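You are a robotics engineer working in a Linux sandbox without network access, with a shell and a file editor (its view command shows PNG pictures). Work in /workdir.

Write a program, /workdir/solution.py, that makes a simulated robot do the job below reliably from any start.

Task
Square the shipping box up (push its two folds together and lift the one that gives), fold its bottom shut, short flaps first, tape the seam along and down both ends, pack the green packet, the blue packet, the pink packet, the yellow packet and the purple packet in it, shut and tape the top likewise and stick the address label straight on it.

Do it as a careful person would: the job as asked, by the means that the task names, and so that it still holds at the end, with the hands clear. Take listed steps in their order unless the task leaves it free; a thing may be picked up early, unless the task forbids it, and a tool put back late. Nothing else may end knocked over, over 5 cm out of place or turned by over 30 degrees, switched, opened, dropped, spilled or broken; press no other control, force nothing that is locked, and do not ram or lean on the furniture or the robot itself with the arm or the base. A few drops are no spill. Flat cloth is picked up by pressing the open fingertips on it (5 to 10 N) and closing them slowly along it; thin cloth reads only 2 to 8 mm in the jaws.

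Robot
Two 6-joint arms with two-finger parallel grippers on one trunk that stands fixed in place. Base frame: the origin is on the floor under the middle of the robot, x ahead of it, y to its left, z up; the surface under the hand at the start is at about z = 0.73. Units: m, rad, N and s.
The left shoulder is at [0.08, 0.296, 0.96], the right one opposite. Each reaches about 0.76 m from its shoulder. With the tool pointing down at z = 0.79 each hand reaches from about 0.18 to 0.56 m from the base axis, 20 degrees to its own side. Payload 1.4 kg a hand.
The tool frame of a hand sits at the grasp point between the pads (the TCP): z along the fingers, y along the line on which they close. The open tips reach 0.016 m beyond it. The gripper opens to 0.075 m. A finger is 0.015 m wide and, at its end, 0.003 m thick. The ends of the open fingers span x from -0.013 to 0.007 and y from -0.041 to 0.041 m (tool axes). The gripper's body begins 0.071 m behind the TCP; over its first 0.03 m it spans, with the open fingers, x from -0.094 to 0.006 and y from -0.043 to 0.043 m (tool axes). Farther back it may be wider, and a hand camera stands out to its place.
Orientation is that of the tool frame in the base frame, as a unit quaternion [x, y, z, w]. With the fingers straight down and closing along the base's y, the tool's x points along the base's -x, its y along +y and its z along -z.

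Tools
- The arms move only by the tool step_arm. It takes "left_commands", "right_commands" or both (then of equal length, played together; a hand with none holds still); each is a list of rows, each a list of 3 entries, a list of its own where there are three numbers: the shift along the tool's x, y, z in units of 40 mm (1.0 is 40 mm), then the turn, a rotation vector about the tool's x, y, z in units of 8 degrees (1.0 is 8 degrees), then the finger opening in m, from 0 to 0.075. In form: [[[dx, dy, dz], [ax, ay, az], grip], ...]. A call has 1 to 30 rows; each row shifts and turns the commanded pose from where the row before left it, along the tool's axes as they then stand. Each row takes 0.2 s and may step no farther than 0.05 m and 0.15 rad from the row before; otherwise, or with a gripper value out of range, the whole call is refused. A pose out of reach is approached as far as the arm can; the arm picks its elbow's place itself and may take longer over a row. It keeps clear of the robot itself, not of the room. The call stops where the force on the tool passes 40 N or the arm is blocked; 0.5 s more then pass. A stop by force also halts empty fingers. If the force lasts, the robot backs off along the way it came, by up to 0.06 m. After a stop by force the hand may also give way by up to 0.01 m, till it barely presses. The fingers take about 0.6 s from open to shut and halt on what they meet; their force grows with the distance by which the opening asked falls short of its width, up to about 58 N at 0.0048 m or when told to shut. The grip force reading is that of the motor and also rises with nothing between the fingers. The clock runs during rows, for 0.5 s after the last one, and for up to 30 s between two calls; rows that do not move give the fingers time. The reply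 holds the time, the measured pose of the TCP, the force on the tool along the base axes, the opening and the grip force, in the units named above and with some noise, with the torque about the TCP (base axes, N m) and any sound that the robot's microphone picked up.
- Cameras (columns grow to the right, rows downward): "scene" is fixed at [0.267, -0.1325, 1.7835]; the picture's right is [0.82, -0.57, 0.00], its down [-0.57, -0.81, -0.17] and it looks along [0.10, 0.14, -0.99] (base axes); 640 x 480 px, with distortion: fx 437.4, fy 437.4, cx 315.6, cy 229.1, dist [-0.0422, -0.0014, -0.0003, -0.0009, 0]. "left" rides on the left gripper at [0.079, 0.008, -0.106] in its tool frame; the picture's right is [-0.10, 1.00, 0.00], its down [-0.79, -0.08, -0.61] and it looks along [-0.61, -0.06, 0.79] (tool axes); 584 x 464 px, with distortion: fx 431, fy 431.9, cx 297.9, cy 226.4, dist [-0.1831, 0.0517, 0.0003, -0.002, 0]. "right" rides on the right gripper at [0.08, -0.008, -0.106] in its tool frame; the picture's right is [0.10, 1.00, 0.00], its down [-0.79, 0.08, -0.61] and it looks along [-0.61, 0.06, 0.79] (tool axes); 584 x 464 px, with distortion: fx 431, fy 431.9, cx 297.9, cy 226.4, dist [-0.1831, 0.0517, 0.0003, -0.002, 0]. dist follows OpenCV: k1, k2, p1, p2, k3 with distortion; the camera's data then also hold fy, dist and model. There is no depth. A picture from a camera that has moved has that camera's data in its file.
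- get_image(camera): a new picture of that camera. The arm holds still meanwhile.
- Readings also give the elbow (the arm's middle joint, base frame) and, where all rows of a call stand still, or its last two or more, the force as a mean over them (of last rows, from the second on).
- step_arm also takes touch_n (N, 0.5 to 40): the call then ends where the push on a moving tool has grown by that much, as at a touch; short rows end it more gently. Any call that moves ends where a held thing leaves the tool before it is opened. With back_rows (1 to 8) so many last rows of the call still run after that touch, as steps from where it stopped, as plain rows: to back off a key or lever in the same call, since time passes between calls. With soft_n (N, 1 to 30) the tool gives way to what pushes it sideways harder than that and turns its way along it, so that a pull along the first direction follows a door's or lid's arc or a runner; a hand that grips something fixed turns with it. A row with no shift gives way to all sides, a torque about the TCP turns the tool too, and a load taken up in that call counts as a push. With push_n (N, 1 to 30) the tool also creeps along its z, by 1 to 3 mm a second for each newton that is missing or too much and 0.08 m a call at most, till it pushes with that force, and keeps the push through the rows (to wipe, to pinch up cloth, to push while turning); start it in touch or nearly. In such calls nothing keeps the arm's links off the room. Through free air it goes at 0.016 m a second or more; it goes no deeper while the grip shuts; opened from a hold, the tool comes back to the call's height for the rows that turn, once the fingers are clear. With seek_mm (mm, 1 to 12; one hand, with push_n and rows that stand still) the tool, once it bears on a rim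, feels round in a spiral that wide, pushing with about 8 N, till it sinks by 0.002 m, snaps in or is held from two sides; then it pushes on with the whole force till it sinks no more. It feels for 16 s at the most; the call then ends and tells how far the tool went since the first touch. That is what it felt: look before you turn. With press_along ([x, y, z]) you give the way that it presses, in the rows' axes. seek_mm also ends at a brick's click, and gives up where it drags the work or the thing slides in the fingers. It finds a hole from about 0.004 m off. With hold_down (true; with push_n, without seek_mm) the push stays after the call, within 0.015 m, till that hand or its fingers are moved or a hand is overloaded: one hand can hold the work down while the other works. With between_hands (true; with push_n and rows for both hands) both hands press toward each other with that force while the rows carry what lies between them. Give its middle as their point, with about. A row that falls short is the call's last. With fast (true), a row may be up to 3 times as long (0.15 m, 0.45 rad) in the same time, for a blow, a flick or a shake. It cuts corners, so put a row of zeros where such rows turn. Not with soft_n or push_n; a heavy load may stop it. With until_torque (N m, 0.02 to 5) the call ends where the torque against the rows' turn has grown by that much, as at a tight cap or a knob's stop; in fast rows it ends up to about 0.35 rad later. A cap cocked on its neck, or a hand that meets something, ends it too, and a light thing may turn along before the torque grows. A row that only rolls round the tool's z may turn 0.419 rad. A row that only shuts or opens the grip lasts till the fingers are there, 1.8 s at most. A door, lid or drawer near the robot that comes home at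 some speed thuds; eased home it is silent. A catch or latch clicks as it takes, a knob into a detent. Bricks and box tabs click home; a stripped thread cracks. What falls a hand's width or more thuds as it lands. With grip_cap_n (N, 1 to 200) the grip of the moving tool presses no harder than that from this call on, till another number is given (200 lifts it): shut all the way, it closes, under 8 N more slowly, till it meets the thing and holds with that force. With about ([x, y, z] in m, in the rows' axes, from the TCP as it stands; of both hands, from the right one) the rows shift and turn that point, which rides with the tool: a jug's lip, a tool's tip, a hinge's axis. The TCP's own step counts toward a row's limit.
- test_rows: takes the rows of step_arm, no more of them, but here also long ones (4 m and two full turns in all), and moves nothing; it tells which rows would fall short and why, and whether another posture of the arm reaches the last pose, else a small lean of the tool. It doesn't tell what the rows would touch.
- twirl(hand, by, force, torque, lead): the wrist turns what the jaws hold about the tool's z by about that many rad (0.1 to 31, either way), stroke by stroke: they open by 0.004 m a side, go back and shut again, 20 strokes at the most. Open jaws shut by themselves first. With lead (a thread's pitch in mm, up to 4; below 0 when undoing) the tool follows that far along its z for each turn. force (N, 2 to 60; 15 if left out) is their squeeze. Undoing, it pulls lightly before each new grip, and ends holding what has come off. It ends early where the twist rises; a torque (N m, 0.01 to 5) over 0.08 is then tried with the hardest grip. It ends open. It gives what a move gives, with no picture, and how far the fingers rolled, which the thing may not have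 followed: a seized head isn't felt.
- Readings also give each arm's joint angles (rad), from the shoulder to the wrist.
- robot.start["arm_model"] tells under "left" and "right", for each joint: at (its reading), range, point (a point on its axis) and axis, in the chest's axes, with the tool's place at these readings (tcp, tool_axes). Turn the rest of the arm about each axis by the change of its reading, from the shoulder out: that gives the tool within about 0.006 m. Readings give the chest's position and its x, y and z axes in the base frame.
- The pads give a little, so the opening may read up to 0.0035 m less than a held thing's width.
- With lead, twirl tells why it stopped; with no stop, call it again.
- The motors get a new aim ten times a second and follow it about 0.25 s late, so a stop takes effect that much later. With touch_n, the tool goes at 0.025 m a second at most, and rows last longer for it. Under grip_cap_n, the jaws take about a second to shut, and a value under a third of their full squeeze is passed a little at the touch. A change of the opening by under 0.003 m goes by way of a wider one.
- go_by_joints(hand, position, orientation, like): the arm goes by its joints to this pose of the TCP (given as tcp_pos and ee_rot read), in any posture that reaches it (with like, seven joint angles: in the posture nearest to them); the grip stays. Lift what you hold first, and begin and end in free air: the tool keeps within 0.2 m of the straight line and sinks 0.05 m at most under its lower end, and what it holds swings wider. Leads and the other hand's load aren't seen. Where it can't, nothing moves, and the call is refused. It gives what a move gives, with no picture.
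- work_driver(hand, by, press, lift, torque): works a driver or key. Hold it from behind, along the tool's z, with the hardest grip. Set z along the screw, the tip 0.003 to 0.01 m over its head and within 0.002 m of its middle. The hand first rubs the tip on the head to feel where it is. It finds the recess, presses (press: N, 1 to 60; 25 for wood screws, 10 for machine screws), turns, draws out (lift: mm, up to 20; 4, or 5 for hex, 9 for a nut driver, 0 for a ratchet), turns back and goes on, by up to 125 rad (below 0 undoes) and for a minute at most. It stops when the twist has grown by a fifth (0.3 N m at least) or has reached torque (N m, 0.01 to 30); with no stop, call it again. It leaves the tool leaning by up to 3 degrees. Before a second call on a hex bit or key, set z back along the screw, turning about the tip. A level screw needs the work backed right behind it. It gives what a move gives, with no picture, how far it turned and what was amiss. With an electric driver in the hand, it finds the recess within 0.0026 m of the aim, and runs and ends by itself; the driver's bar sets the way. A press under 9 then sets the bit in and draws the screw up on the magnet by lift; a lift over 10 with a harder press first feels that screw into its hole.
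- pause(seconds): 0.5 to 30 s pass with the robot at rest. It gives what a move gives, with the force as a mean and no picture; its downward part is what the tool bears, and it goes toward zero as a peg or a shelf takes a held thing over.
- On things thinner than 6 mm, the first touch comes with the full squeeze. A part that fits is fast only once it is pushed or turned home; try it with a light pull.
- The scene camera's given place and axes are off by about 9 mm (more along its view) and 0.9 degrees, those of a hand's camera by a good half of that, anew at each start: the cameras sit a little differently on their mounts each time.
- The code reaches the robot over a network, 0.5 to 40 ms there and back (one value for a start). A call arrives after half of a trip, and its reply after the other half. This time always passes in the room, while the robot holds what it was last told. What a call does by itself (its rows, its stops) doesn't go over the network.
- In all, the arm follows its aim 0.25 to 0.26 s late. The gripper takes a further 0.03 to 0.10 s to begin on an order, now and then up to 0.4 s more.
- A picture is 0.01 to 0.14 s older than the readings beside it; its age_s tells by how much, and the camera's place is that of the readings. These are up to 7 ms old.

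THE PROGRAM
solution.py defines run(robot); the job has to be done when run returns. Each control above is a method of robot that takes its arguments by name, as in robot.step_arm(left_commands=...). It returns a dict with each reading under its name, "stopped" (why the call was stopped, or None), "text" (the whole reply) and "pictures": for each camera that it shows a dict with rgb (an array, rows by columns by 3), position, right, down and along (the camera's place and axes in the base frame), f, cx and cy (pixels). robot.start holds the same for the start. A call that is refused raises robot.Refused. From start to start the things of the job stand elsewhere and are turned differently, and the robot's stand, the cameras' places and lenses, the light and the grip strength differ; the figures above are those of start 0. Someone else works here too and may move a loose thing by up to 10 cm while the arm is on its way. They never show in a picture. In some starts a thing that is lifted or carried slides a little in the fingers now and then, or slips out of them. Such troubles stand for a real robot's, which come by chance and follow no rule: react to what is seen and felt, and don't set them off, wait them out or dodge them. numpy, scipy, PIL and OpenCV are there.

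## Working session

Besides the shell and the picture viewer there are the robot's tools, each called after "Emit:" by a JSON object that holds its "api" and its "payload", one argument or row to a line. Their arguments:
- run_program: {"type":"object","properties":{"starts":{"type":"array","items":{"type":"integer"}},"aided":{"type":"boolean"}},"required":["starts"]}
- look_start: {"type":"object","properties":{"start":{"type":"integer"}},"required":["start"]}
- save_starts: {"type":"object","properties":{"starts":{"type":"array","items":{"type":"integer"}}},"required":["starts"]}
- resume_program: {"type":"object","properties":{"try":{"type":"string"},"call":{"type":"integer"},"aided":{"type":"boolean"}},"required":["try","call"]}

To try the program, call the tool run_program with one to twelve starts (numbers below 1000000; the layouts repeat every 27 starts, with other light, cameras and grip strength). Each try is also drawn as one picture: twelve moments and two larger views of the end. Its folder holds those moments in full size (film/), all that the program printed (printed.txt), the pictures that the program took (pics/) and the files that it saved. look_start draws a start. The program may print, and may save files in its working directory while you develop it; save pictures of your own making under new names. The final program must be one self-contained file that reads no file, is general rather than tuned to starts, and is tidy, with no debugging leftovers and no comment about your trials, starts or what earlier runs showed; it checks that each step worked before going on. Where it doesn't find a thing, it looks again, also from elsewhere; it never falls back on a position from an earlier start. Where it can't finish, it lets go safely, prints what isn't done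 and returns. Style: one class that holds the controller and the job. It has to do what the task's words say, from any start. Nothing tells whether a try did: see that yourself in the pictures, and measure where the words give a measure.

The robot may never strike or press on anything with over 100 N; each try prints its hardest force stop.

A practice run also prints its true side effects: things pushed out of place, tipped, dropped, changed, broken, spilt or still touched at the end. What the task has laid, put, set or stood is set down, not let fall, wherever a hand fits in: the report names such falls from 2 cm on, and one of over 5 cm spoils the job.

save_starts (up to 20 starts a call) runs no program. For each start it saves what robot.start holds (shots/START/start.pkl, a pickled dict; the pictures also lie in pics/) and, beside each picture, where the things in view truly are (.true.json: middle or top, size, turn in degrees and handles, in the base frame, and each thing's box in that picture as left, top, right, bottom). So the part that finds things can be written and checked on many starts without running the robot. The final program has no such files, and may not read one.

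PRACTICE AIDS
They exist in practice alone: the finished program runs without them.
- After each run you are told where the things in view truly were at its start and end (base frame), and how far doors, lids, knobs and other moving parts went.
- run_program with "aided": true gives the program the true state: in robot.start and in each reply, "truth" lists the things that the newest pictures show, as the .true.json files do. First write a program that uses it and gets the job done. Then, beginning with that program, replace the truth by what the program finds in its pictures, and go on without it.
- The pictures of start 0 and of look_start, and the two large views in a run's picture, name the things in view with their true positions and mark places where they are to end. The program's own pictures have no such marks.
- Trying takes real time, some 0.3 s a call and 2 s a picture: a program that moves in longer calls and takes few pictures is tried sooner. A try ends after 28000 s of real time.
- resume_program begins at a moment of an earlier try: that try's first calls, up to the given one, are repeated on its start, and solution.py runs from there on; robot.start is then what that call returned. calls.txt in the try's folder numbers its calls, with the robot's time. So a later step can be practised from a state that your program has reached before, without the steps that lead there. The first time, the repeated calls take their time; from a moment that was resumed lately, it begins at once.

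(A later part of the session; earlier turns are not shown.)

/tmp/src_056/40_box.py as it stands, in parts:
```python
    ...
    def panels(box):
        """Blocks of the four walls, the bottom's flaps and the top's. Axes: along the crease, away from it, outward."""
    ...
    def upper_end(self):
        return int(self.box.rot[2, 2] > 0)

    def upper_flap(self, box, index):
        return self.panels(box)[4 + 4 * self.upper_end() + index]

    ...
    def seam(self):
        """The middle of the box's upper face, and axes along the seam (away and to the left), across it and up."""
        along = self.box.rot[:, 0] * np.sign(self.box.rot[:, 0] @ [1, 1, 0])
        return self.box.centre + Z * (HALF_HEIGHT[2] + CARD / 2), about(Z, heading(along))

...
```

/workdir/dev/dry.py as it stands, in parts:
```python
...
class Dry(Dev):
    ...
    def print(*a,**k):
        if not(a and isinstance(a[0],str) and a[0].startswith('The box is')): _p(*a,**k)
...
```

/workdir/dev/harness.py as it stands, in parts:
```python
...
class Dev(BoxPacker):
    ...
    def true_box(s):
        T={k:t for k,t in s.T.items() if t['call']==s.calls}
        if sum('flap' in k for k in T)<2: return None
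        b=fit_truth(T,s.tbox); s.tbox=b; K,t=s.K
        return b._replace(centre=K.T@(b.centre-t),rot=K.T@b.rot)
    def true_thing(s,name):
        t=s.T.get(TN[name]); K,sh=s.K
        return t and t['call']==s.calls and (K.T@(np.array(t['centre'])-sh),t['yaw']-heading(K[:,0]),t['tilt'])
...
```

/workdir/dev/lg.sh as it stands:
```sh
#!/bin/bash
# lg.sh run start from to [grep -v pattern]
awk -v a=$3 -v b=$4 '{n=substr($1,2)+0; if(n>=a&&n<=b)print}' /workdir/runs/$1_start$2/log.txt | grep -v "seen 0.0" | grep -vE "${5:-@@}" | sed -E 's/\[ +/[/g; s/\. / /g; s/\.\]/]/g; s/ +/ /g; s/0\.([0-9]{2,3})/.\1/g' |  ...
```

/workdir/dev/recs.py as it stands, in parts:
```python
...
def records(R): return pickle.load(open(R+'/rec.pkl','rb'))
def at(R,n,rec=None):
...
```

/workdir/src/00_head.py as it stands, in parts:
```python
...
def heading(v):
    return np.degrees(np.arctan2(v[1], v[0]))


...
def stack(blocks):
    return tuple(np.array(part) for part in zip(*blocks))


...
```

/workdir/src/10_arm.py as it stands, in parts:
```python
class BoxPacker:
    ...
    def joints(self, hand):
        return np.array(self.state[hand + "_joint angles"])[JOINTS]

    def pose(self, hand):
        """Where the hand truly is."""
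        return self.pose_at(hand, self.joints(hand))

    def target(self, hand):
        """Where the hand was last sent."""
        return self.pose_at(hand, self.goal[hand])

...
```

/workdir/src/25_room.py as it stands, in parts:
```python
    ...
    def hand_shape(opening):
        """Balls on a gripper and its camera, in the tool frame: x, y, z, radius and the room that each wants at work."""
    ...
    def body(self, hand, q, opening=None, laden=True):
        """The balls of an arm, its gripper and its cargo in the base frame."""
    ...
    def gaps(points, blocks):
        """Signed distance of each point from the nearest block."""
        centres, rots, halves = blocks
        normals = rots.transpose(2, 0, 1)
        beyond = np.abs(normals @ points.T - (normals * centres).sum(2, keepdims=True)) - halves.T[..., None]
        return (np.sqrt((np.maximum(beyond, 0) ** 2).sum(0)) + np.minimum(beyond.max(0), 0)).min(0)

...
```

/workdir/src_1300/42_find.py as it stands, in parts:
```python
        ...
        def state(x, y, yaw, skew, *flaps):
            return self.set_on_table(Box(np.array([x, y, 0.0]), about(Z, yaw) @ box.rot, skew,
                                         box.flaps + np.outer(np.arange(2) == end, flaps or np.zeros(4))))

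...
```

```bash
cd /workdir; W=200 dev/lg.sh 060 119 186 298 "see |travel|RECOVER|PLACE|DRAG" | sed -E 's/gr\[.*//; s/\|. \[/[/' | awk '/T box/{s=$0; sub(/.*skew/,"skew",s); if(s!=p){print prev; print $1,s; p=s}} !/T box/{prev=$0}' | cut -c1-160; for s in 128; do W=200 dev/lg.sh 060 $s 230 900 "see |travel|RECOVER|PLACE|DRAG" | sed -E 's/(gr|bl|pi)\[.*//; s/\|. \[/[/' | awk '/T box/{s=$0; sub(/.*skew/,"skew",s); if(s!=p){print prev; print $1,s; p=s}} !/T box/{prev=$0}' | cut -c1-160 | tail -40; done
```

```text
#186 carry_box 491.1 [.329 .248 .858] e[-3 -1 -2] 1.2d F[2 -7 -1] g75.2/0 |r [.405 .061 .862] e[1 -2 -0] 0.7d F[-3 7 -1] g0.0/31 
#186 skew 92 -0 1 1 1
#193 steer 511.8 [.321 .178 .912] e[-1 -1 -2] 0.4d F[0 0 2] g39.8/0 
#193 skew 92 0 0 1 1
#194 steer 513.4 [.321 .179 .911] e[-1 -0 -3] 0.5d F[0 0 1] g2.4/56 
#194 skew 92 0 0 -0 1
#195 steer 516.5 [.262 .095 .912] e[-9 0 -2] 2.2d F[2 1 1] g2.4/56 
#195 skew 92 0 0 2 1
#196 steer 517.9 [.267 .095 .911] e[-4 0 -3] 1.1d F[1 1 3] g39.6/0 
#196 skew 92 0 0 1 1
#208 grasp 544.9 [.597 .272 .803] e[-3 -2 -5] 1.0d F[0 0 2] g50.6/22 
#208 skew 92 0 0 1 1 green in hand [-2 0 11] yaw -86 tilt 1
#210 set_down 554.0 [.331 0.1 .824] e[-2 -1 -2] 0.4d F[0 0 0] g50.6/22 
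#210 skew 92 0 0 1 1 green in hand [-0 1 8] yaw 82 tilt 8 
#211 set_down 555.9 [.331 .096 .773] e[-4 -1 -3] 0.9d F[1 0 0] g50.6/23 
#211 skew 92 0 0 1 1 green in hand [1 1 8] yaw 83 tilt 8 
#212 set_down 557.2 [.331 .097 .769] e[-3 1 -3] 0.6d F[0 0 1] g51.0/6 
#212 skew 92 0 0 1 1 green in hand [-1 0 9] yaw 82 tilt 8 
#213 set_down 558.6 [.331 .096 .769] e[-4 1 -3] 0.7d F[0 0 1] g58.1/0 
#213 skew 92 0 0 1 1 
#225 grasp 588.9 [.594 .17 .76 ] e[-1 -2 0] 0.4d F[1 0 -1] g73.8/0 
#225 skew 92 0 0 1 1
#227 grasp 592.0 [.594 .171 .798] e[-1 -1 -6] 0.7d F[-0 -0 2] g55.3/18 
#227 skew 92 0 0 1 1 blue in hand [3 1 14] yaw 19 tilt 1
#229 set_down 598.3 [.365 .099 .837] e[-4 0 -3] 0.7d F[0 0 1] g55.1/19 
#229 skew 92 0 0 1 1 blue in hand [1 -0 12] yaw 58 tilt 33 
#230 set_down 600.1 [.373 .094 .79 ] e[-4 1 -4] 0.9d F[0 0 0] g55.1/18 
#230 skew 92 0 0 1 1 blue in hand [1 -1 11] yaw 58 tilt 33 
#231 set_down 601.8 [.378 .088 .78 ] e[-4 -0 -2] 0.8d F[-0 0 2] g56.2/6 
#231 skew 92 0 0 1 1 blue in hand [3 -0 11] yaw 58 tilt 33 
#232 set_down 603.0 [.379 .089 .78 ] e[-3 1 -2] 0.5d F[-0 0 1] g60.0/0 
#232 skew 92 0 0 1 1 
#244 drag 631.0 [.65 .054 .768] e[-2 -1 0] 0.5d F[1 -0 -4] g0.0/38 
#244 skew 92 0 0 1 1
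#245 drag 634.9 [.541 .093 .791] e[0 -0 -3] 0.5d F[-1 1 1] g0.0/38 
#248 skew 92 0 0 1 1 
#253 grasp 651.3 [.539 .091 .75 ] e[-5 -1 -5] 1.1d F[0 0 0] g66.1/0 
#253 skew 92 0 0 1 1
#255 grasp 655.0 [.542 .09 .796] e[-2 -1 -4] 0.4d F[-0 0 1] g43.4/19 
#255 skew 92 0 0 1 1 pink in hand [4 -1 7] yaw 64 tilt 0
#258 set_down 665.3 [.327 .093 .818] e[-4 2 -4] 1.2d F[0 -0 1] g43.4/19 
#258 skew 92 0 0 1 1 pink in hand [2 -1 4] yaw -101 tilt 8 
#259 set_down 667.3 [.334 .098 .769] e[1 0 -1] 0.4d F[-0 0 1] g43.2/19 
#259 skew 92 0 0 1 1 pink in hand [4 -1 4] yaw -101 tilt 9 
#260 set_down 668.6 [.334 .098 .768] e[1 0 -1] 0.5d F[-0 0 0] g44.0/6 
#260 skew 92 0 0 1 1 pink in hand [4 -0 4] yaw -101 tilt 9 
#261 set_down 670.0 [.334 .098 .768] e[2 -0 -2] 0.5d F[-1 0 1] g51.9/0 
#261 skew 92 0 0 1 1 
#271 grasp 695.5 [.375 -.227 .763] e[3 4 6] 2.3d F[-1 -0 -2] g68.5/0 
#271 skew 92 0 0 1 1
#273 grasp 699.0 [.371 -.228 .804] e[-1 3 1] 1.0d F[-0 -1 -0] g48.3/20 
#273 skew 92 0 0 1 1 yellow in hand [-3 -2 20] yaw 90 tilt 13
#275 set_down 706.7 [.299 .09 .861] e[-1 -0 1] 0.1d F[-0 -0 -0] g48.3/20 
#275 skew 92 0 0 1 1 yellow in hand [-7 -2 20] yaw 176 tilt 23 
#276 set_down 708.4 [.29 0.1 .819] e[0 -1 -1] 0.2d F[-0 0 -1] g48.3/19 
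#276 skew 92 0 0 1 1 yellow in hand [-5 -3 20] yaw 176 tilt 23 
#277 set_down 710.0 [.297 .102 .811] e[1 2 1] 0.9d F[-0 -1 0] g48.7/4 
#277 skew 92 0 0 1 1 yellow in hand [-1 -2 21] yaw 176 tilt 13 
#278 set_down 711.3 [.296 .102 .811] e[1 1 1] 0.8d F[-0 -1 0] g53.4/0 
#278 skew 92 0 0 1 1 
#288 grasp 732.5 [.264 -.24 .754] e[-5 2 -1] 1.0d F[0 -1 -0] g71.6/0 
#288 skew 92 0 0 1 1
#290 grasp 736.2 [.268 -.239 0.8 ] e[-1 3 -0] 0.8d F[0 -0 1] g48.9/19 
#290 skew 92 0 0 1 1 purple in hand [-1 1 11] yaw -110 tilt 0
#292 set_down 743.1 [.348 .093 .869] e[-9 1 19] 1.7d F[3 1 -6] g48.9/19 
#292 skew 92 0 0 4 1 purple in hand [-3 -1 13] yaw -14 tilt 5 
#293 set_down 744.9 [.362 .093 .863] e[-13 3 56] 4.3d F[9 3 -16] g48.9/19 
#293 skew 92 0 0 15 1 purple in hand [-1 -1 9] yaw -14 tilt 8 
#294 set_down 746.2 [.364 .094 .863] e[-10 4 56] 4.6d F[8 3 -16] g49.9/6 
#294 skew 92 0 0 17 1 purple in hand [-0 -0 10] yaw -14 tilt 8 
#295 set_down 747.6 [.369 .099 .865] e[-5 9 58] 5.6d F[8 3 -15] g57.4/0 
#295 skew 92 0 0 20 1 
#296 fetch 750.3 [.289 .095 1 ] e[-1 -1 -2] 0.5d F[0 0 0] g57.6/0 
#296 skew 92 0 0 4 1 
#772 back_off 1861.2 [.307 -.076 .923] e[-2 6 1] 1.9d F[-0 -3 0] g20.2/0 
#772 skew 88 1 1 0 25
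#772 back_off 1861.2 [.307 -.076 .923] e[-2 6 1] 1.9d F[-0 -3 0] g20.2/0 
#777 skew 88 1 1 0 25 
#781 recover 1883.2 [.273 .229 .898] e[-2 -1 -2] 0.9d F[0 0 0] g19.8/0 |r [.27 -.089 .901] e[1 -1 -2] 0.1d F[-0 1 -1] g20.0/0 
#781 skew 88 1 1 0 25
#783 back_off 1885.9 [.273 -.107 .931] e[1 -1 0] 0.2d F[0 0 0] g20.0/0 
#786 skew 88 1 1 0 25 
#790 fold_short 1907.6 [.312 .216 .894] e[36 58 103] 23.8d F[35 -90 -199] g0.0/40 |r [.309 -.06 .899] e[40 -45 108] 39.6d F[86 180 -194] g0.0/0 stopped in row 9
#790 skew 88 2 1 0 25
#791 recover 1909.3 [.314 .217 .896] e[2 1 2] 0.4d F[0 -1 -3] g19.9/0 |r [.314 -.061 .902] e[5 -1 2] 1.2d F[2 5 -5] g20.0/0 
#791 skew 88 3 1 0 25
#793 back_off 1912.0 [.301 -.078 .924] e[-3 0 -1] 1.9d F[3 4 -6] g20.1/0 
#793 skew 88 1 1 0 25
#793 back_off 1912.0 [.301 -.078 .924] e[-3 0 -1] 1.9d F[3 4 -6] g20.1/0 
#798 skew 88 1 1 0 25 
#802 recover 1933.2 [.276 .232 .901] e[-3 -1 -2] 1.0d F[0 0 -0] g20.1/0 |r [.261 -.089 .897] e[-2 -3 -5] 1.0d F[0 1 -1] g20.0/0 
#802 skew 88 1 1 0 25
#804 back_off 1935.6 [.261 -.105 .931] e[-0 -2 1] 0.4d F[0 1 -1] g20.0/0 
#807 skew 88 1 1 0 25 
#811 recover 1955.5 [.275 .238 .905] e[-4 0 -1] 0.8d F[-0 -0 -0] g20.0/0 |r [.265 -.09 .897] e[-1 -3 -3] 0.5d F[0 2 -2] g20.2/0 
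#811 skew 88 1 1 0 25
#813 back_off 1958.1 [.266 -.104 .929] e[-0 -0 -0] 0.2d F[-0 -1 1] g20.2/0 
#816 skew 88 1 1 0 25 
#820 recover 1978.7 [.278 .231 .902] e[-4 -1 -2] 1.2d F[0 0 0] g19.9/0 |r [.259 -.087 .892] e[-2 -1 -5] 0.8d F[-0 -1 0] g20.1/0 
#820 skew 88 1 1 0 25
#822 back_off 1981.3 [.257 -.106 .922] e[0 -1 -0] 0.1d F[-0 -0 0] g20.1/0 
#825 skew 88 1 1 0 25 
#829 fold_short 2002.6 [.319 .217 0.9 ] e[39 59 109] 24.9d F[44 -59 -181] g0.0/40 |r [.314 -.059 .899] e[46 -46 108] 38.7d F[121 174 -203] g0.1/0 stopped in row
#829 skew 88 3 1 0 25
#832 back_off 2007.0 [.304 -.071 .927] e[-2 4 1] 2.2d F[1 -1 -2] g19.8/0 
#832 skew 88 2 1 1 26
#836 STEP 11 putting the gun back t=2016 cpu=602
#837 skew 88 1 1 1 26 
#846 lay_gun 2031.3 [.498 .397 .773] e[-2 -1 1] 0.4d F[1 0 -2] g21.8/52 
#846 skew 88 1 1 1 26 gun slip [-3 -0 2]
#848 lay_gun 2033.8 [.498 .397 .755] e[-3 -1 -0] 0.3d F[0 0 -1] g21.8/52 
#848 skew 88 1 1 1 26
#850 lay_gun 2036.8 [.501 .399 .824] e[-1 -0 -1] 0.5d F[-0 -0 1] g49.6/0 
#853 skew 88 1 1 1 26 
```

```bash
cd /workdir; grep -nE "SETBACK|STEP" runs/060_start117/log.txt | cut -c1-170; W=230 dev/lg.sh 060 117 255 356 "see (box|gun|label)|travel|RECOVER|PLACE" | sed -E 's/T box \[[^]]*\] //' | awk '/T |d\[/{s=$0; sub(/^#[0-9]+/,"",s); if(s==p)next; p=s} {print}' | cut -c1-200 | tail -75
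```

```text
1:#0 STEP 0 finding the things t=0 cpu=0
39:#58 STEP 1 squaring the box t=73 cpu=23
121:#102 STEP 2 sealing the bottom t=199 cpu=36
230:#166 STEP 3 laying the tape gun down t=399 cpu=97
241:#174 STEP 4 turning the box over t=422 cpu=97
272:#189 STEP 5 packing the green packet t=464 cpu=109
339:#219 STEP 6 packing the blue packet t=543 cpu=135
391:#247 STEP 7 packing the pink packet t=608 cpu=149
406:#254 SETBACK the fingers have missed the pink packet grasp < fetch < pack
458:#275 STEP 8 packing the yellow packet t=671 cpu=166
507:#301 STEP 9 packing the purple packet t=731 cpu=182
558:#328 STEP 10 sealing the top t=798 cpu=199
617:#353 SETBACK stopped in row 10 (right hand): the arm was blocked (hand on something outside); the commanded pose is now the measured one heed_stop < send < move < fol
676:#384 SETBACK stopped in row 11 (right hand): the arm was blocked; the commanded pose is now the measured one heed_stop < send < move < fold_long < seal
732:#414 SETBACK not where it was: box confirm < approach < approach < fold_long < seal
774:#432 SETBACK stopped in row 11 (right hand): the arm was blocked; the commanded pose is now the measured one heed_stop < send < move < fold_long < seal
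819:#452 SETBACK stopped in row 11 (right hand): the arm was blocked (hand on something outside); the commanded pose is now the measured one heed_stop < send < move < fol
867:#473 SETBACK the long flaps catch on the short ones fold_long < seal
908:#489 SETBACK not where it was: box confirm < approach < approach < fold_long < seal
918:#494 STEP 11 putting the gun back t=1379 cpu=724
948:#511 STEP 12 clearing the hands t=1403 cpu=727
#296 d[0 3 0] rot[-0 -0 -0] skew 91 -1 -0 1 -1 yellow in hand [-2 -0 15] yaw 2 tilt 4 gr[3 60 16] 0/0 bl[-39 -59 15] 0/0 pi[1 2 9] 2/0 ye[-6 46 57] 89/4
#297 set_down 725.9 |r [.291 .09 .809] e[-3 -3 -4] 0.7d F[0 -0 1] g53.5/0 
#297 d[0 3 0] rot[-0 -0 -0] skew 91 -1 -0 1 -1 gr[3 60 16] 0/0 bl[-39 -59 15] 0/0 pi[1 2 9] 2/0 ye[-5 45 46] 89/0
#298 fetch 728.1 |r [.312 .055 1 ] e[-1 -0 -2] 0.2d F[-0 -0 1] g53.5/0 
#300 see yellow 1 0.0 SURE merit 1.80 seen .89 off [-4 -5 0] err [-0 -2 0] 2
#300 see yellow 1 .01 SURE merit 1.91 seen .82 off [-4 -5 0] err [-0 -2 0] 1
#300 d[0 3 0] rot[0 0 -0] skew 91 -1 -0 1 -1 gr[3 60 16] 0/0 bl[-39 -59 15] 0/0 pi[1 2 9] 2/0 ye[-5 45 46] 89/0
#301 see yellow 1 0.0 SURE merit 1.80 seen .89 off [-4 -5 0] err [-0 -2 0] 2
#301 see yellow 1 .01 SURE merit 1.90 seen .82 off [-4 -5 0] err [-0 -2 0] 2
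#301 STEP 9 packing the purple packet t=731 cpu=182
#302 APPROACH drag purple left 1.25 [0 0 93.58 -52.06 2.59 20.4 ]
#306 see purple 2 0.0 SURE merit 2.40 seen .54 off [0 -4 0] err [0 -3 0] 0
#307 drag 751.6 |l [.389 -.192 .769] e[-4 1 0] 0.6d F[1 -0 -5] g0.1/43 
#307 d[0 3 0] rot[0 -0 -0] skew 91 -1 -0 1 -1
#308 drag 755.0 |l [.319 -.164 .792] e[1 2 -1] 0.8d F[-0 -0 -0] g0.1/43 
#312 see purple 1 0.0 SURE merit 1.47 seen 1.00 off [8 -2 0] err [-1 0 0] 0
#312 see purple 1 .01 SURE merit 1.90 seen 1.00 off [8 -2 0] err [-1 -0 0] 0
#312 d[0 3 0] rot[0 0 -0] skew 91 -1 -0 1 -1 gr[3 60 16] 0/0 bl[-39 -59 15] 0/0 pi[1 2 9] 2/0 ye[-5 45 46] 89/0
#312 DRAGGED purple [.39 -.195] [.322 -.17 ]
#312 APPROACH grasp purple right 1.00 [0 0 0]
#316 see purple 2 0.0 SURE merit 2.31 seen 1.00 off [1 1 0] err [-0 1 0] 0
#317 grasp 773.1 |r [.32 -.17 .753] e[-2 -2 -2] 0.3d F[-0 -0 0] g71.7/0 
#317 d[0 3 0] rot[-0 0 -0] skew 91 -1 -0 1 -1
#318 grasp 775.9 |r [.32 -.171 .752] e[-3 -3 -3] 0.4d F[-0 0 1] g48.9/18 
#319 grasp 777.2 |r [.323 -.17 .799] e[1 -1 -1] 0.4d F[-0 1 2] g48.9/18 
#319 d[0 3 0] rot[-0 0 -0] skew 91 -1 -0 1 -1 purple in hand [-3 1 10] yaw 76 tilt 0
#321 set_down 784.6 |r [.365 .114 .885] e[-5 6 27] 2.2d F[4 0 -5] g49.1/18 
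#321 d[-0 2 0] rot[0 0 -0] skew 91 -1 -0 3 -1 purple in hand [-4 -2 12] yaw 177 tilt 11 gr[3 60 16] 0/0 bl[-39 -59 15] 0/0 pi[1 2 9] 2/0 ye[-5 45 46] 89/0 pu[13 -26 135] 84/11
#322 set_down 786.4 |r [.382 .117 .887] e[5 13 71] 5.8d F[6 2 -11] g49.1/18 
#322 d[-0 2 0] rot[0 0 -0] skew 91 -1 -0 15 -1 purple in hand [-3 -2 11] yaw 177 tilt 13 gr[3 60 16] 0/0 bl[-39 -59 15] 0/0 pi[1 2 9] 2/0 ye[-5 45 46] 89/0 pu[16 -44 138] 84/13
#323 set_down 787.9 |r [.383 .117 .887] e[3 13 79] 5.9d F[8 2 -12] g49.5/6 
#323 d[-0 2 0] rot[0 0 -0] skew 91 -1 -0 15 -2 purple in hand [-3 -3 10] yaw 177 tilt 13 gr[3 60 16] 0/0 bl[-39 -59 15] 0/0 pi[1 2 9] 2/0 ye[-5 45 46] 89/0 pu[17 -45 139] 84/13
#324 set_down 789.3 |r [.379 .102 .807] e[-1 -2 -0] 1.9d F[1 1 -2] g57.6/0 heard: thud
#324 d[-1 1 0] rot[-0 -0 0] skew 91 -1 -0 2 -2 gr[2 60 16] 0/0 bl[-41 -59 15] 0/0 pi[0 1 9] 2/0 ye[-5 46 46] 89/0 pu[48 -43 26] 60/88
#325 fetch 791.4 |r [.342 .116 .999] e[-1 1 -4] 0.4d F[0 0 0] g57.6/0 
#325 d[-1 1 0] rot[0 -0 -0] skew 91 -1 -0 2 -1 gr[2 60 16] 0/0 bl[-41 -59 15] 0/0 pi[1 2 9] 2/0 ye[-5 45 46] 89/0 pu[49 -44 25] 60/90
#327 see purple 1 0.0 no merit -.42 seen .83 off [-5 15 0] err [-4 -35 17] 34
#327 see purple 1 .01 no merit .27 seen .73 off [2 36 0] err [3 -14 17] 28
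#327 see purple 1 0.5 no merit 1.29 seen .80 off [14 77 0] err [15 26 -20] -1
#327 see purple 1 0.5 SURE merit 1.54 seen .85 off [7 65 0] err [8 15 -7] 2
#327 see purple 1 0.5 no merit .70 seen .80 off [16 59 0] err [17 8 5] 17
#327 d[-0 2 0] rot[0 0 -0] skew 91 -1 -0 2 -1 gr[3 60 16] 0/0 bl[-41 -59 15] 0/0 pi[1 2 9] 2/0 ye[-5 45 46] 89/0 pu[49 -44 25] 60/90
#328 STEP 10 sealing the top t=798 cpu=199
#329 APPROACH fold_short box right 1.00 [177.27 1.5 49.13 36.35 25.71 -18.45 -4.4 3.28] left 1.00 [16.85 1.55 54.59 57.46 2.11 11.99 -18.2 -12.55]
#333 fold_short 813.3 |l [.318 0.2 .786] e[-12 18 -5] 4.2d F[0 -1 -3] g0.1/43 |r [.341 -.01 .785] e[-2 -19 -7] 4.2d F[-0 1 -3] g0.0/44 
#333 d[-2 -90 0] rot[0 0 -2] skew 91 42 -0 2 -1
#333 bend left 159
#333 bend right 160
#334 fold_short 823.9 
#334 d[-2 -90 0] rot[-0 0 -2] skew 91 43 -0 2 -1
#335 fold_short 826.6 |l [.33 .183 .884] e[-3 -0 -0] 0.3d F[0 0 0] g0.1/42 |r [.346 .012 .887] e[1 -0 1] 0.2d F[0 0 1] g0.0/44 
#335 d[-3 -91 0] rot[-0 -0 -1] skew 91 26 1 2 -1
#339 d[-0 2 -0] rot[-0 0 0] skew 91 26 1 2 -1 gr[5 59 14] 1/3 bl[-38 -60 15] 1/0 pi[2 2 9] 1/0 ye[-3 46 44] 90/3 pu[52 -43 25] 61/90
#339 SPOT bring_box .49 [.414 .11 35.123] room 1.03 {'right': .49, 'left': .78, 'hold': 1.0} 62.6s
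#339 APPROACH steer box right 1.00 [.06 -26.05]
#342 steer 870.9 |r [.249 -.064 .911] e[-2 0 -1] 0.4d F[0 0 -0] g40.1/0 
#342 d[-79 -105 0] rot[-0 -0 57] skew 91 26 1 2 -1
#343 steer 872.5 |r [.249 -.064 .91 ] e[-2 0 -3] 0.3d F[-0 -0 1] g2.8/60 
#343 d[-79 -105 0] rot[-0 -0 57] skew 91 26 1 0 -1
#344 steer 875.6 |r [.306 .149 .912] e[-5 5 0] 1.3d F[1 -1 0] g2.8/60 
#344 d[-5 9 1] rot[-0 0 1] skew 91 26 1 1 -1
#345 steer 877.8 |r [.306 .149 .912] e[-5 5 0] 1.5d F[1 -1 0] g39.6/0 
#345 d[-5 9 0] rot[-0 0 1] skew 91 26 1 2 -1
#346 steer 879.0 |r [.308 .144 .958] e[-2 0 0] 0.3d F[0 -0 -0] g39.6/0 
#349 d[-1 1 0] rot[-0 0 -0] skew 91 26 1 2 -1 gr[5 60 14] 0/3 bl[-38 -59 15] 0/0 pi[1 2 8] 0/0 ye[-3 46 44] 89/3 pu[52 -44 25] 60/90
#349 APPROACH fold_long box right .50 [.07 50 42 58.08 15.6 ] left .79 [105 -17.73 65.79 60 -3.62 17.32 8.35 3.69]
#353 fold_long 901.0 |l [.427 .211 .911] e[-9 13 22] 4.6d F[16 -21 -10] g0.1/43 |r [.558 .067 .895] e[72 -50 5] 15.4d F[-11 15 -5] g0.0/45 stopped in row 10 (right hand): the arm was blocked (hand on 
#353 d[39 -26 0] rot[0 0 9] skew 91 26 1 3 2
#353 SETBACK stopped in row 10 (right hand): the arm was blocked (hand on something outside); the commanded pose is now the measured one heed_stop < send < move < fold_long < seal
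#354 recover 902.8 |l [.426 .213 .905] e[-1 1 -6] 1.6d F[-1 0 2] g20.0/0 |r [.565 .059 .898] e[8 -8 3] 1.1d F[1 3 -2] g20.0/0 
#354 d[38 -27 0] rot[-0 0 6] skew 91 26 1 3 2
#355 back_off 904.2 |l [.42 .228 .932] e[2 -2 -2] 1.1d F[-4 3 1] g20.0/0 
#355 d[36 -25 0] rot[0 -0 7] skew 91 26 1 3 2
#356 back_off 905.5 |r [.545 .049 .913] e[-7 -0 -8] 2.4d F[2 0 -1] g20.0/0 
#356 d[23 -23 0] rot[-0 -0 5] skew 91 26 1 3 2
```

```bash
cd /workdir; cat > /tmp/a.py <<'E'
exec(open('dev/recs.py').read())
for R,ns in (('runs/060_start117',(320,321,322,323,324)),('runs/060_start119',(291,292,293,294,295))):
  rec=records(R)
  for n in ns:
    d=at(R,n,rec); b=d.true_box() or d.box; mid,F=d.seam()
    h='right'; p,T=d.pose(h); g,G=d.target(h)
    print(R[-3:],n,'tcp',((p-mid)@F*1000).round(0),'goal',((g-mid)@F*1000).round(0),'tool x',(T[:,0]@F).round(2),'z',(T[:,2]@F).round(2),'flaps',b.flaps[d.upper_end()].round(0),'front is at',((d.panels(b)[2][0]-mid)@F).round(3))
    B=d.body(h,d.joints(h),d.state[h+'_finger_gap']); L=d.hand_shape(round(d.state[h+'_finger_gap'],3))
    for i in range(4):
        gp=d.gaps(B[:,:3],stack([d.upper_flap(b,i)]))-B[:,3]; k=gp.argmin()
        if gp[k]<0.02: print('    flap',i,'gap %.1f'%(gp[k]*1e3),'ball',L[k,:3] if k<len(L) else k)
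    t=d.true_thing('purple')
    if t: print('    purple',((t[0]-mid)@F*1000).round(0),t[1]-heading(F[:,0]),t[2])
E
python3 /tmp/a.py| sed -E 's/\[ +/[/g; s/\. / /g; s/ +/ /g'; grep PLACE runs/060_start117/log.txt | tail -4
```

```text
117 320 tcp [20 -2 167.] goal [17 -5 168.] tool x [-0.15 -0.8 0.58] z [-0.02 -0.58 -0.81] flaps [-1 -0 1 -1.] front is at [0.005 0.087 -0.052]
 purple [21 -8 153.] 80.07286348495624 32
117 321 tcp [14 -27 51.] goal [8 -32 23.] tool x [-0.1 -0.97 0.24] z [-0.12 -0.23 -0.97] flaps [-1 -0 3 -1.] front is at [0.005 0.087 -0.052]
 flap 2 gap 7.2 ball [-0.092 0.025 -0.055]
 purple [15 -26 37.] 84.07286348495624 11
117 322 tcp [17 -44 52.] goal [5 -38 -18.] tool x [-0.1 -0.95 0.28] z [-0.07 -0.28 -0.96] flaps [-1 -0 15 -1.] front is at [0.005 0.087 -0.052]
 flap 2 gap 5.6 ball [-0.092 0.053 -0.055]
 purple [18 -44 40.] 84.07286348495624 13
117 323 tcp [17 -45 52.] goal [4 -42 -27.] tool x [-0.1 -0.95 0.28] z [-0.07 -0.28 -0.96] flaps [-1 -0 15 -2.] front is at [0.005 0.087 -0.052]
 flap 2 gap 5.4 ball [-0.092 0.053 -0.055]
 purple [19 -45 41.] 84.07286348495624 13
117 324 tcp [2 -40 -27.] goal [4 -42 -27.] tool x [-0.08 -0.97 0.24] z [-0.18 -0.22 -0.96] flaps [-1 -0 2 -2.] front is at [0.003 0.087 -0.052]
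 flap 1 gap 19.5 ball 175
 flap 2 gap 6.9 ball [-0.094 0.057 -0.09 ]
 flap 3 gap 7.2 ball [0.06 -0.025 -0.1 ]
 purple [49 -43 -72.] 60.072863484956244 88
119 291 tcp [-8 45 165.] goal [-7 42 167.] tool x [-0.34 -0.87 0.35] z [0.47 -0.48 -0.74] flaps [0 0 1 1.] front is at [0.005 0.084 -0.052]
 purple [-1 41 155.] -111.11667505513877 43
119 292 tcp [-2 -15 35.] goal [-1 -24 16.] tool x [-0.1 -0.99 -0.03] z [0.08 0.02 -1 ] flaps [0 0 4 1.] front is at [0.005 0.084 -0.052]
 flap 2 gap 9.0 ball [-0.092 0.053 -0.055]
 purple [0 -12 23.] -96.11667505513877 5
119 293 tcp [-1 -28 28.] goal [-2 -41 -27.] tool x [-0.11 -0.99 -0.05] z [0.11 0.04 -0.99] flaps [0 0 15 1.] front is at [0.005 0.084 -0.052]
 flap 2 gap 6.3 ball [-0.092 0.053 -0.055]
 purple [2 -27 20.] -96.11667505513877 8
119 294 tcp [1 -30 28.] goal [-2 -41 -27.] tool x [-0.11 -0.99 -0.05] z [0.12 0.04 -0.99] flaps [0 0 17 1.] front is at [0.005 0.084 -0.052]
 flap 2 gap 7.0 ball [-0.092 0.053 -0.055]
 purple [2 -30 19.] -96.11667505513877 8
119 295 tcp [7 -35 31.] goal [-2 -41 -27.] tool x [-0.11 -0.99 -0.04] z [0.15 0.02 -0.99] flaps [0 0 20 1.] front is at [0.006 0.084 -0.052]
 flap 2 gap 7.1 ball [-0.092 0.057 -0.055]
 purple [10 -37 -45.] -100.11667505513877 19
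#285 PLACE yellow right held -1 0.73 [ 0.039  4.482 -0.92   0.004  0.014 30.036 19.741 12.    -0.037  0.021]
#302 PLACE purple left held 0 -0.09 [ 22.21  -11.966  -0.096   0.001  -0.     -6.656 -31.047  -9.007  -0.01   -0.024]
#302 PLACE purple right held 0 0.10 [-12.803   8.427  -8.      0.      0.001 -26.441 -18.699  10.296   0.004  -0.03 ]
#312 PLACE purple right held 0 0.08 [-13.881   7.489  -7.999  -0.004   0.013 -35.797  -3.96    5.626   0.017  -0.014]
```

```bash
cd /workdir; for s in 112 130; do echo == $s; grep -E "SETBACK|STEP" runs/060_start$s/log.txt | cut -c1-150; done; grep -h -A4 "fold_short .*|l" runs/060_start{112,114,116,120,125,130,118,119,117,132,109,128}/log.txt | grep -E "bend" | awk '{printf "%s ",$4} NR%2==0{printf "| "}'; echo; W=230 dev/lg.sh 060 130 100 175 "see (box|gun|label)|travel|RECOVER|PLACE" | sed -E 's/T box \[[^]]*\] //' | awk '/T |d\[/{s=$0; sub(/^#[0-9]+/,"",s); if(s==p)next; p=s} {print}' | cut -c1-200 | head -90
```

```text
== 112
#0 STEP 0 finding the things t=0 cpu=0
#58 STEP 1 squaring the box t=72 cpu=27
#102 STEP 2 sealing the bottom t=203 cpu=42
#165 STEP 3 laying the tape gun down t=408 cpu=106
#173 STEP 4 turning the box over t=431 cpu=107
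#188 STEP 5 packing the green packet t=477 cpu=121
#218 STEP 6 packing the blue packet t=555 cpu=146
#237 STEP 7 packing the pink packet t=600 cpu=158
#263 STEP 8 packing the yellow packet t=662 cpu=173
#289 STEP 9 packing the purple packet t=719 cpu=192
#306 STEP 10 sealing the top t=764 cpu=205
#332 SETBACK the long flaps catch on the short ones fold_long < seal
#348 SETBACK not where it was: box confirm < approach < approach < fold_long < seal
#364 SETBACK not where it was: box confirm < approach < approach < fold_long < seal
#380 SETBACK not where it was: box confirm < approach < approach < fold_long < seal
#386 SETBACK there is no room to get at the box approach < approach < carry_box < steer < bring_box < seal
#390 SETBACK there is no room to get at the box approach < approach < carry_box < steer < bring_box < seal
#394 SETBACK there is no room to get at the box approach < approach < carry_box < steer < bring_box < seal
#397 STEP 11 putting the gun back t=1201 cpu=719
#414 STEP 12 clearing the hands t=1223 cpu=721
== 130
#0 STEP 0 finding the things t=0 cpu=0
#58 STEP 1 squaring the box t=70 cpu=24
#102 STEP 2 sealing the bottom t=206 cpu=46
#126 SETBACK the long flaps catch on the short ones fold_long < seal
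#147 SETBACK the long flaps don't shut fold_long < seal
#153 SETBACK there is no room to get at the box approach < approach < carry_box < steer < bring_box < seal
#160 SETBACK not where it was: box confirm < approach < approach < carry_box < steer < bring_box < seal
#184 SETBACK the box isn't in sight aim_tape < aim_tape < seal
#220 SETBACK the box isn't in sight take_stock < take_stock < fold_short < seal
#225 SETBACK there is no room to get at the box approach < approach < carry_box < steer < bring_box < seal
#228 STEP 3 putting the gun back t=694 cpu=325
#245 STEP 4 clearing the hands t=720 cpu=331
141 141 | 142 131 | 144 141 | 143 139 | 143 141 | 144 138 | 144 142 | 143 140 | 142 141 | 141 140 | 141 140 | 143 139 | 140 141 | 143 139 | 159 160 | 144 146 | 143 143 | 145 141 | 
#100 carry_box 203.9 |l [.43 .242 .878] e[-2 -1 2] 0.3d F[0 -7 -0] g74.9/0 |r [.434 -.034 .867] e[2 -4 -5] 1.8d F[-0 8 1] g0.0/42 
#100 d[4 -2 3] rot[-1 0 0] skew 90 0 -0 0 0
#101 carry_box 206.1 |l [.432 .267 .877] e[2 -0 0] 0.3d F[0 1 0] g74.9/0 |r [.432 -.055 .87 ] e[-1 -0 -2] 0.4d F[0 -0 1] g0.0/42 
#101 d[3 -3 -0] rot[-0 0 0] skew 90 0 -0 0 0
#102 d[1 1 -0] rot[-0 0 0] skew 90 0 -0 0 0
#102 STEP 2 sealing the bottom t=206 cpu=46
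#103 APPROACH fold_short box right 1.00 [176.34 1.25 53.79 37.41 26.81 13.95 2.8 -1.87] left 1.00 [138.82 25.55 6.91 47.09 17.02 -40.8 -15.98 -3.39]
#107 fold_short 225.7 |l [.431 .189 .876] e[-0 -0 -0] 0.4d F[-0 3 -2] g0.1/40 |r [.438 .017 .877] e[1 0 2] 0.4d F[0 -2 -2] g0.0/41 
#107 d[1 -1 -0] rot[-0 0 -0] skew 90 148 143 0 0
#107 bend left 141
#107 bend right 140
#108 fold_short 236.2 
#108 d[1 -1 -0] rot[-0 0 -0] skew 90 148 144 0 0
#109 fold_short 238.9 |l [.428 .191 .967] e[1 1 -1] 0.5d F[-1 0 0] g0.1/40 |r [.434 .018 .967] e[-1 -1 -4] 0.3d F[-0 -1 1] g0.0/42 
#109 d[1 -1 -0] rot[-0 0 -0] skew 90 90 88 0 0
#113 d[1 1 -0] rot[-0 -0 -0] skew 90 90 88 0 0
#113 SPOT bring_box .76 [.394 .074 31.744] room 1.50 {'right': .76, 'left': .79, 'hold': 1.0} 26.3s
#113 APPROACH steer box right 1.00 [-.03 -52.17]
#116 steer 283.4 |r [.349 .057 .992] e[-0 -0 -0] 0.3d F[-0 0 -0] g40.0/0 
#116 d[41 29 -0] rot[-0 0 59] skew 90 90 88 0 0
#117 steer 284.9 |r [.349 .057 .99 ] e[-0 -1 -2] 0.2d F[-0 0 -0] g2.5/54 
#117 d[42 29 -0] rot[0 0 60] skew 89 90 87 1 0
#118 steer 288.0 |r [.312 .126 .991] e[-0 1 -2] 0.6d F[-1 -1 1] g2.5/54 
#118 d[3 4 0] rot[-0 0 0] skew 90 90 87 0 0
#119 steer 290.2 |r [.313 .125 .991] e[1 -0 -2] 0.5d F[-1 -1 2] g39.1/0 
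#119 d[2 4 -0] rot[-0 0 0] skew 90 90 87 0 0
#120 steer 291.3 |r [.314 .124 1.036] e[1 -1 -1] 0.3d F[-1 -1 1] g39.1/0 
#121 d[2 1 -0] rot[-0 -0 0] skew 90 90 87 0 0
#121 APPROACH fold_long box right .77 [.08 51.72 42.95 55 10 ] left .79 [125.14 -27.6 70 39.39 .47 -38.98 4.87 24.82]
#125 fold_long 309.7 |l [.438 .15 .972] e[0 -10 -3] 1.3d F[1 -0 0] g0.1/39 |r [.459 .096 .974] e[-22 21 -0] 4.3d F[-3 -1 0] g0.0/42 
#125 d[-40 43 -0] rot[0 -0 10] skew 88 89 87 36 14
#125 bend left 52
#125 bend right 58
#126 fold_long 311.2 |l [.437 .149 1.033] e[-1 -1 1] 0.4d F[-0 0 -0] g0.1/40 |r [.458 .098 1.031] e[-1 2 -3] 0.7d F[-0 -0 -1] g0.0/42 
#126 d[-48 48 -0] rot[0 -0 8] skew 88 89 87 27 8
#126 SETBACK the long flaps catch on the short ones fold_long < seal
#127 recover 312.8 |l [.437 .149 1.033] e[-0 -0 -0] 0.2d F[0 -0 -0] g20.0/0 |r [.458 .099 1.03 ] e[-0 1 -0] 0.2d F[-0 -0 -0] g20.1/0 
#128 back_off 314.1 |l [.428 .164 1.061] e[-0 -1 0] 0.2d F[-0 1 1] g20.0/0 
#129 back_off 315.5 |r [.46 .078 1.054] e[2 0 -1] 0.3d F[-0 -1 1] g20.1/0 
#132 d[1 3 -0] rot[0 -0 -1] skew 88 89 87 27 8
#132 SPOT bring_box .45 [.364 .06 27.804] room 1.10 {'right': .45, 'left': .57, 'hold': 1.0} 60.6s
#132 APPROACH carry_box box left 1.00 [-96.29 8.57 40 ] right 1.00 [-11.97 31.96 28.8 ]
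#136 carry_box 363.9 |l [.28 .198 .876] e[-0 1 -1] 0.4d F[8 -9 -4] g0.0/42 |r [.407 .038 .865] e[1 -2 -3] 0.6d F[-5 6 -1] g75.2/0 
#136 d[-15 63 -0] rot[0 -0 13] skew 88 89 87 27 8
#137 carry_box 366.0 |l [.313 .147 .875] e[-3 -1 -1] 0.8d F[4 -7 -1] g0.0/42 |r [.408 -.036 .865] e[3 -3 -3] 1.4d F[-4 7 0] g75.2/0 
#137 d[3 -0 0] rot[0 0 1] skew 88 89 87 27 8
#138 carry_box 368.2 |l [.303 .17 .876] e[-2 -0 -1] 0.1d F[-1 1 0] g0.0/42 |r [.419 -.055 .868] e[3 -0 0] 0.1d F[0 0 1] g75.2/0 
#138 d[3 -0 -0] rot[0 0 0] skew 88 89 87 27 8
#142 d[2 1 -0] rot[0 0 -1] skew 88 89 87 27 8
#142 APPROACH fold_long box right .45 [.04 53.65 49.76 55.46 23.15] left .53 [105.25 2.37 48.2 59.89 24.31 45 -22.49 14.89]
#146 fold_long 395.4 |l [.382 .115 .971] e[4 -5 -3] 1.0d F[1 -2 -1] g0.0/42 |r [0.4 .047 .964] e[-15 11 -11] 3.6d F[-2 2 0] g0.0/42 
#146 d[-52 34 -0] rot[0 -0 11] skew 88 89 87 37 11
#146 bend left 52
#146 bend right 62
#147 fold_long 397.8 |l [.394 .105 .948] e[10 3 20] 3.4d F[4 -6 -10] g0.0/41 |r [.399 .043 .911] e[-8 -12 -20] 4.8d F[-0 1 -4] g0.0/42 
#147 d[-53 40 -0] rot[-0 -0 14] skew 88 89 87 58 15
#147 bend left 72
#147 bend right 105
#147 SETBACK the long flaps don't shut fold_long < seal
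#148 recover 399.3 |l [.394 .102 .956] e[-0 -3 8] 1.8d F[2 -1 -2] g19.9/0 |r [.408 .038 .912] e[10 -5 0] 1.9d F[-1 1 -2] g20.0/0 
#148 d[-50 39 -0] rot[-0 -0 15] skew 88 89 88 58 16
#149 back_off 400.7 |l [.381 .119 .972] e[-0 -0 -0] 0.4d F[-0 0 -0] g20.2/0 
#149 d[-54 44 -0] rot[0 -0 16] skew 88 89 87 30 12
#150 back_off 402.0 |r [.399 .029 .943] e[1 -0 -1] 0.3d F[-0 -0 1] g20.0/0 
#150 d[-51 45 -0] rot[0 -0 17] skew 88 89 87 30 8
#153 d[2 2 -0] rot[0 -0 -0] skew 88 89 87 30 8
#153 SPOT bring_box .78 [.376 .118 29.791] room 1.08 {'right': .84, 'left': .78, 'hold': 1.0} 26.2s
#153 APPROACH carry_box box left -.44 [63.85 26.83 39.69] right .95 [-7.68 32.44 2.01]
#153 SETBACK there is no room to get at the box approach < approach < carry_box < steer < bring_box < seal
#154 recover 442.2 |l [.27 .404 1.085] e[-1 0 3] 0.7d F[0 0 -1] g28.1/0 |r [.267 -.406 1.077] e[-0 0 1] 0.1d F[-0 0 0] g28.3/0 
#154 d[2 2 -0] rot[0 -0 -0] skew 88 89 87 30 8
#157 SPOT bring_box .77 [.37 .06 29 ] room 1.10 {'right': .85, 'left': .77, 'hold': 1.0} 19.3s
#157 APPROACH carry_box box left .37 [-105.94 -18.54 40 ] right .87 [-8.51 31.77 28.54]
#160 SETBACK not where it was: box confirm < approach < approach < carry_box < steer < bring_box < seal
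#161 recover 478.0 |l [.219 .193 .871] e[-3 1 -2] 1.0d F[2 -4 -3] g19.9/0 |r [0.4 .006 .859] e[-0 -2 -7] 1.3d F[0 1 1] g74.5/0 
#161 d[2 2 -0] rot[0 -0 -0] skew 88 89 87 30 8
#162 back_off 479.3 |l [.215 .208 .904] e[0 0 1] 0.1d F[1 -1 -1] g19.9/0 
#163 back_off 480.4 |r [.402 .006 .882] e[2 -1 -4] 1.2d F[1 1 1] g74.5/0 
#166 SPOT bring_box .78 [.36 .068 32.752] room 1.03 {'right': .81, 'left': .78, 'hold': 1.0} 18.1s
#166 APPROACH carry_box box left .41 [39.82 -27.95 34.79] right .85 [-5.51 32.15 26.69]
#170 carry_box 529.0 |l [.244 .17 .875] e[-1 -2 -0] 0.7d F[4 -3 1] g0.0/41 |r [.387 .026 .864] e[3 -1 -3] 0.7d F[-5 6 1] g74.5/1 
#170 d[-42 34 0] rot[-0 -1 15] skew 88 89 87 30 8
#171 carry_box 531.2 |l [.307 .152 .875] e[-5 -2 -1] 1.3d F[5 -6 -1] g0.0/42 |r [.418 -.02 .863] e[2 -1 -4] 1.1d F[-5 5 0] g74.7/1 
#171 d[5 2 0] rot[-0 0 3] skew 88 89 87 30 8
#172 carry_box 533.3 |l [.297 .174 .875] e[-1 -1 0] 0.4d F[-1 3 3] g0.0/42 |r [.434 -.039 .867] e[4 1 0] 0.4d F[-1 -1 -1] g74.6/0 
#172 d[5 3 -0] rot[-0 -0 3] skew 88 89 87 30 8
#173 d[-0 1 -0] rot[-0 -0 -1] skew 88 89 87 30 8
#173 APPROACH fold_long box right .59 [.07 51.22 42 67.29 14.81] left .79 [134.6 -38 69.16 28.52 27.58 36.35 4.48 28.13]
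```

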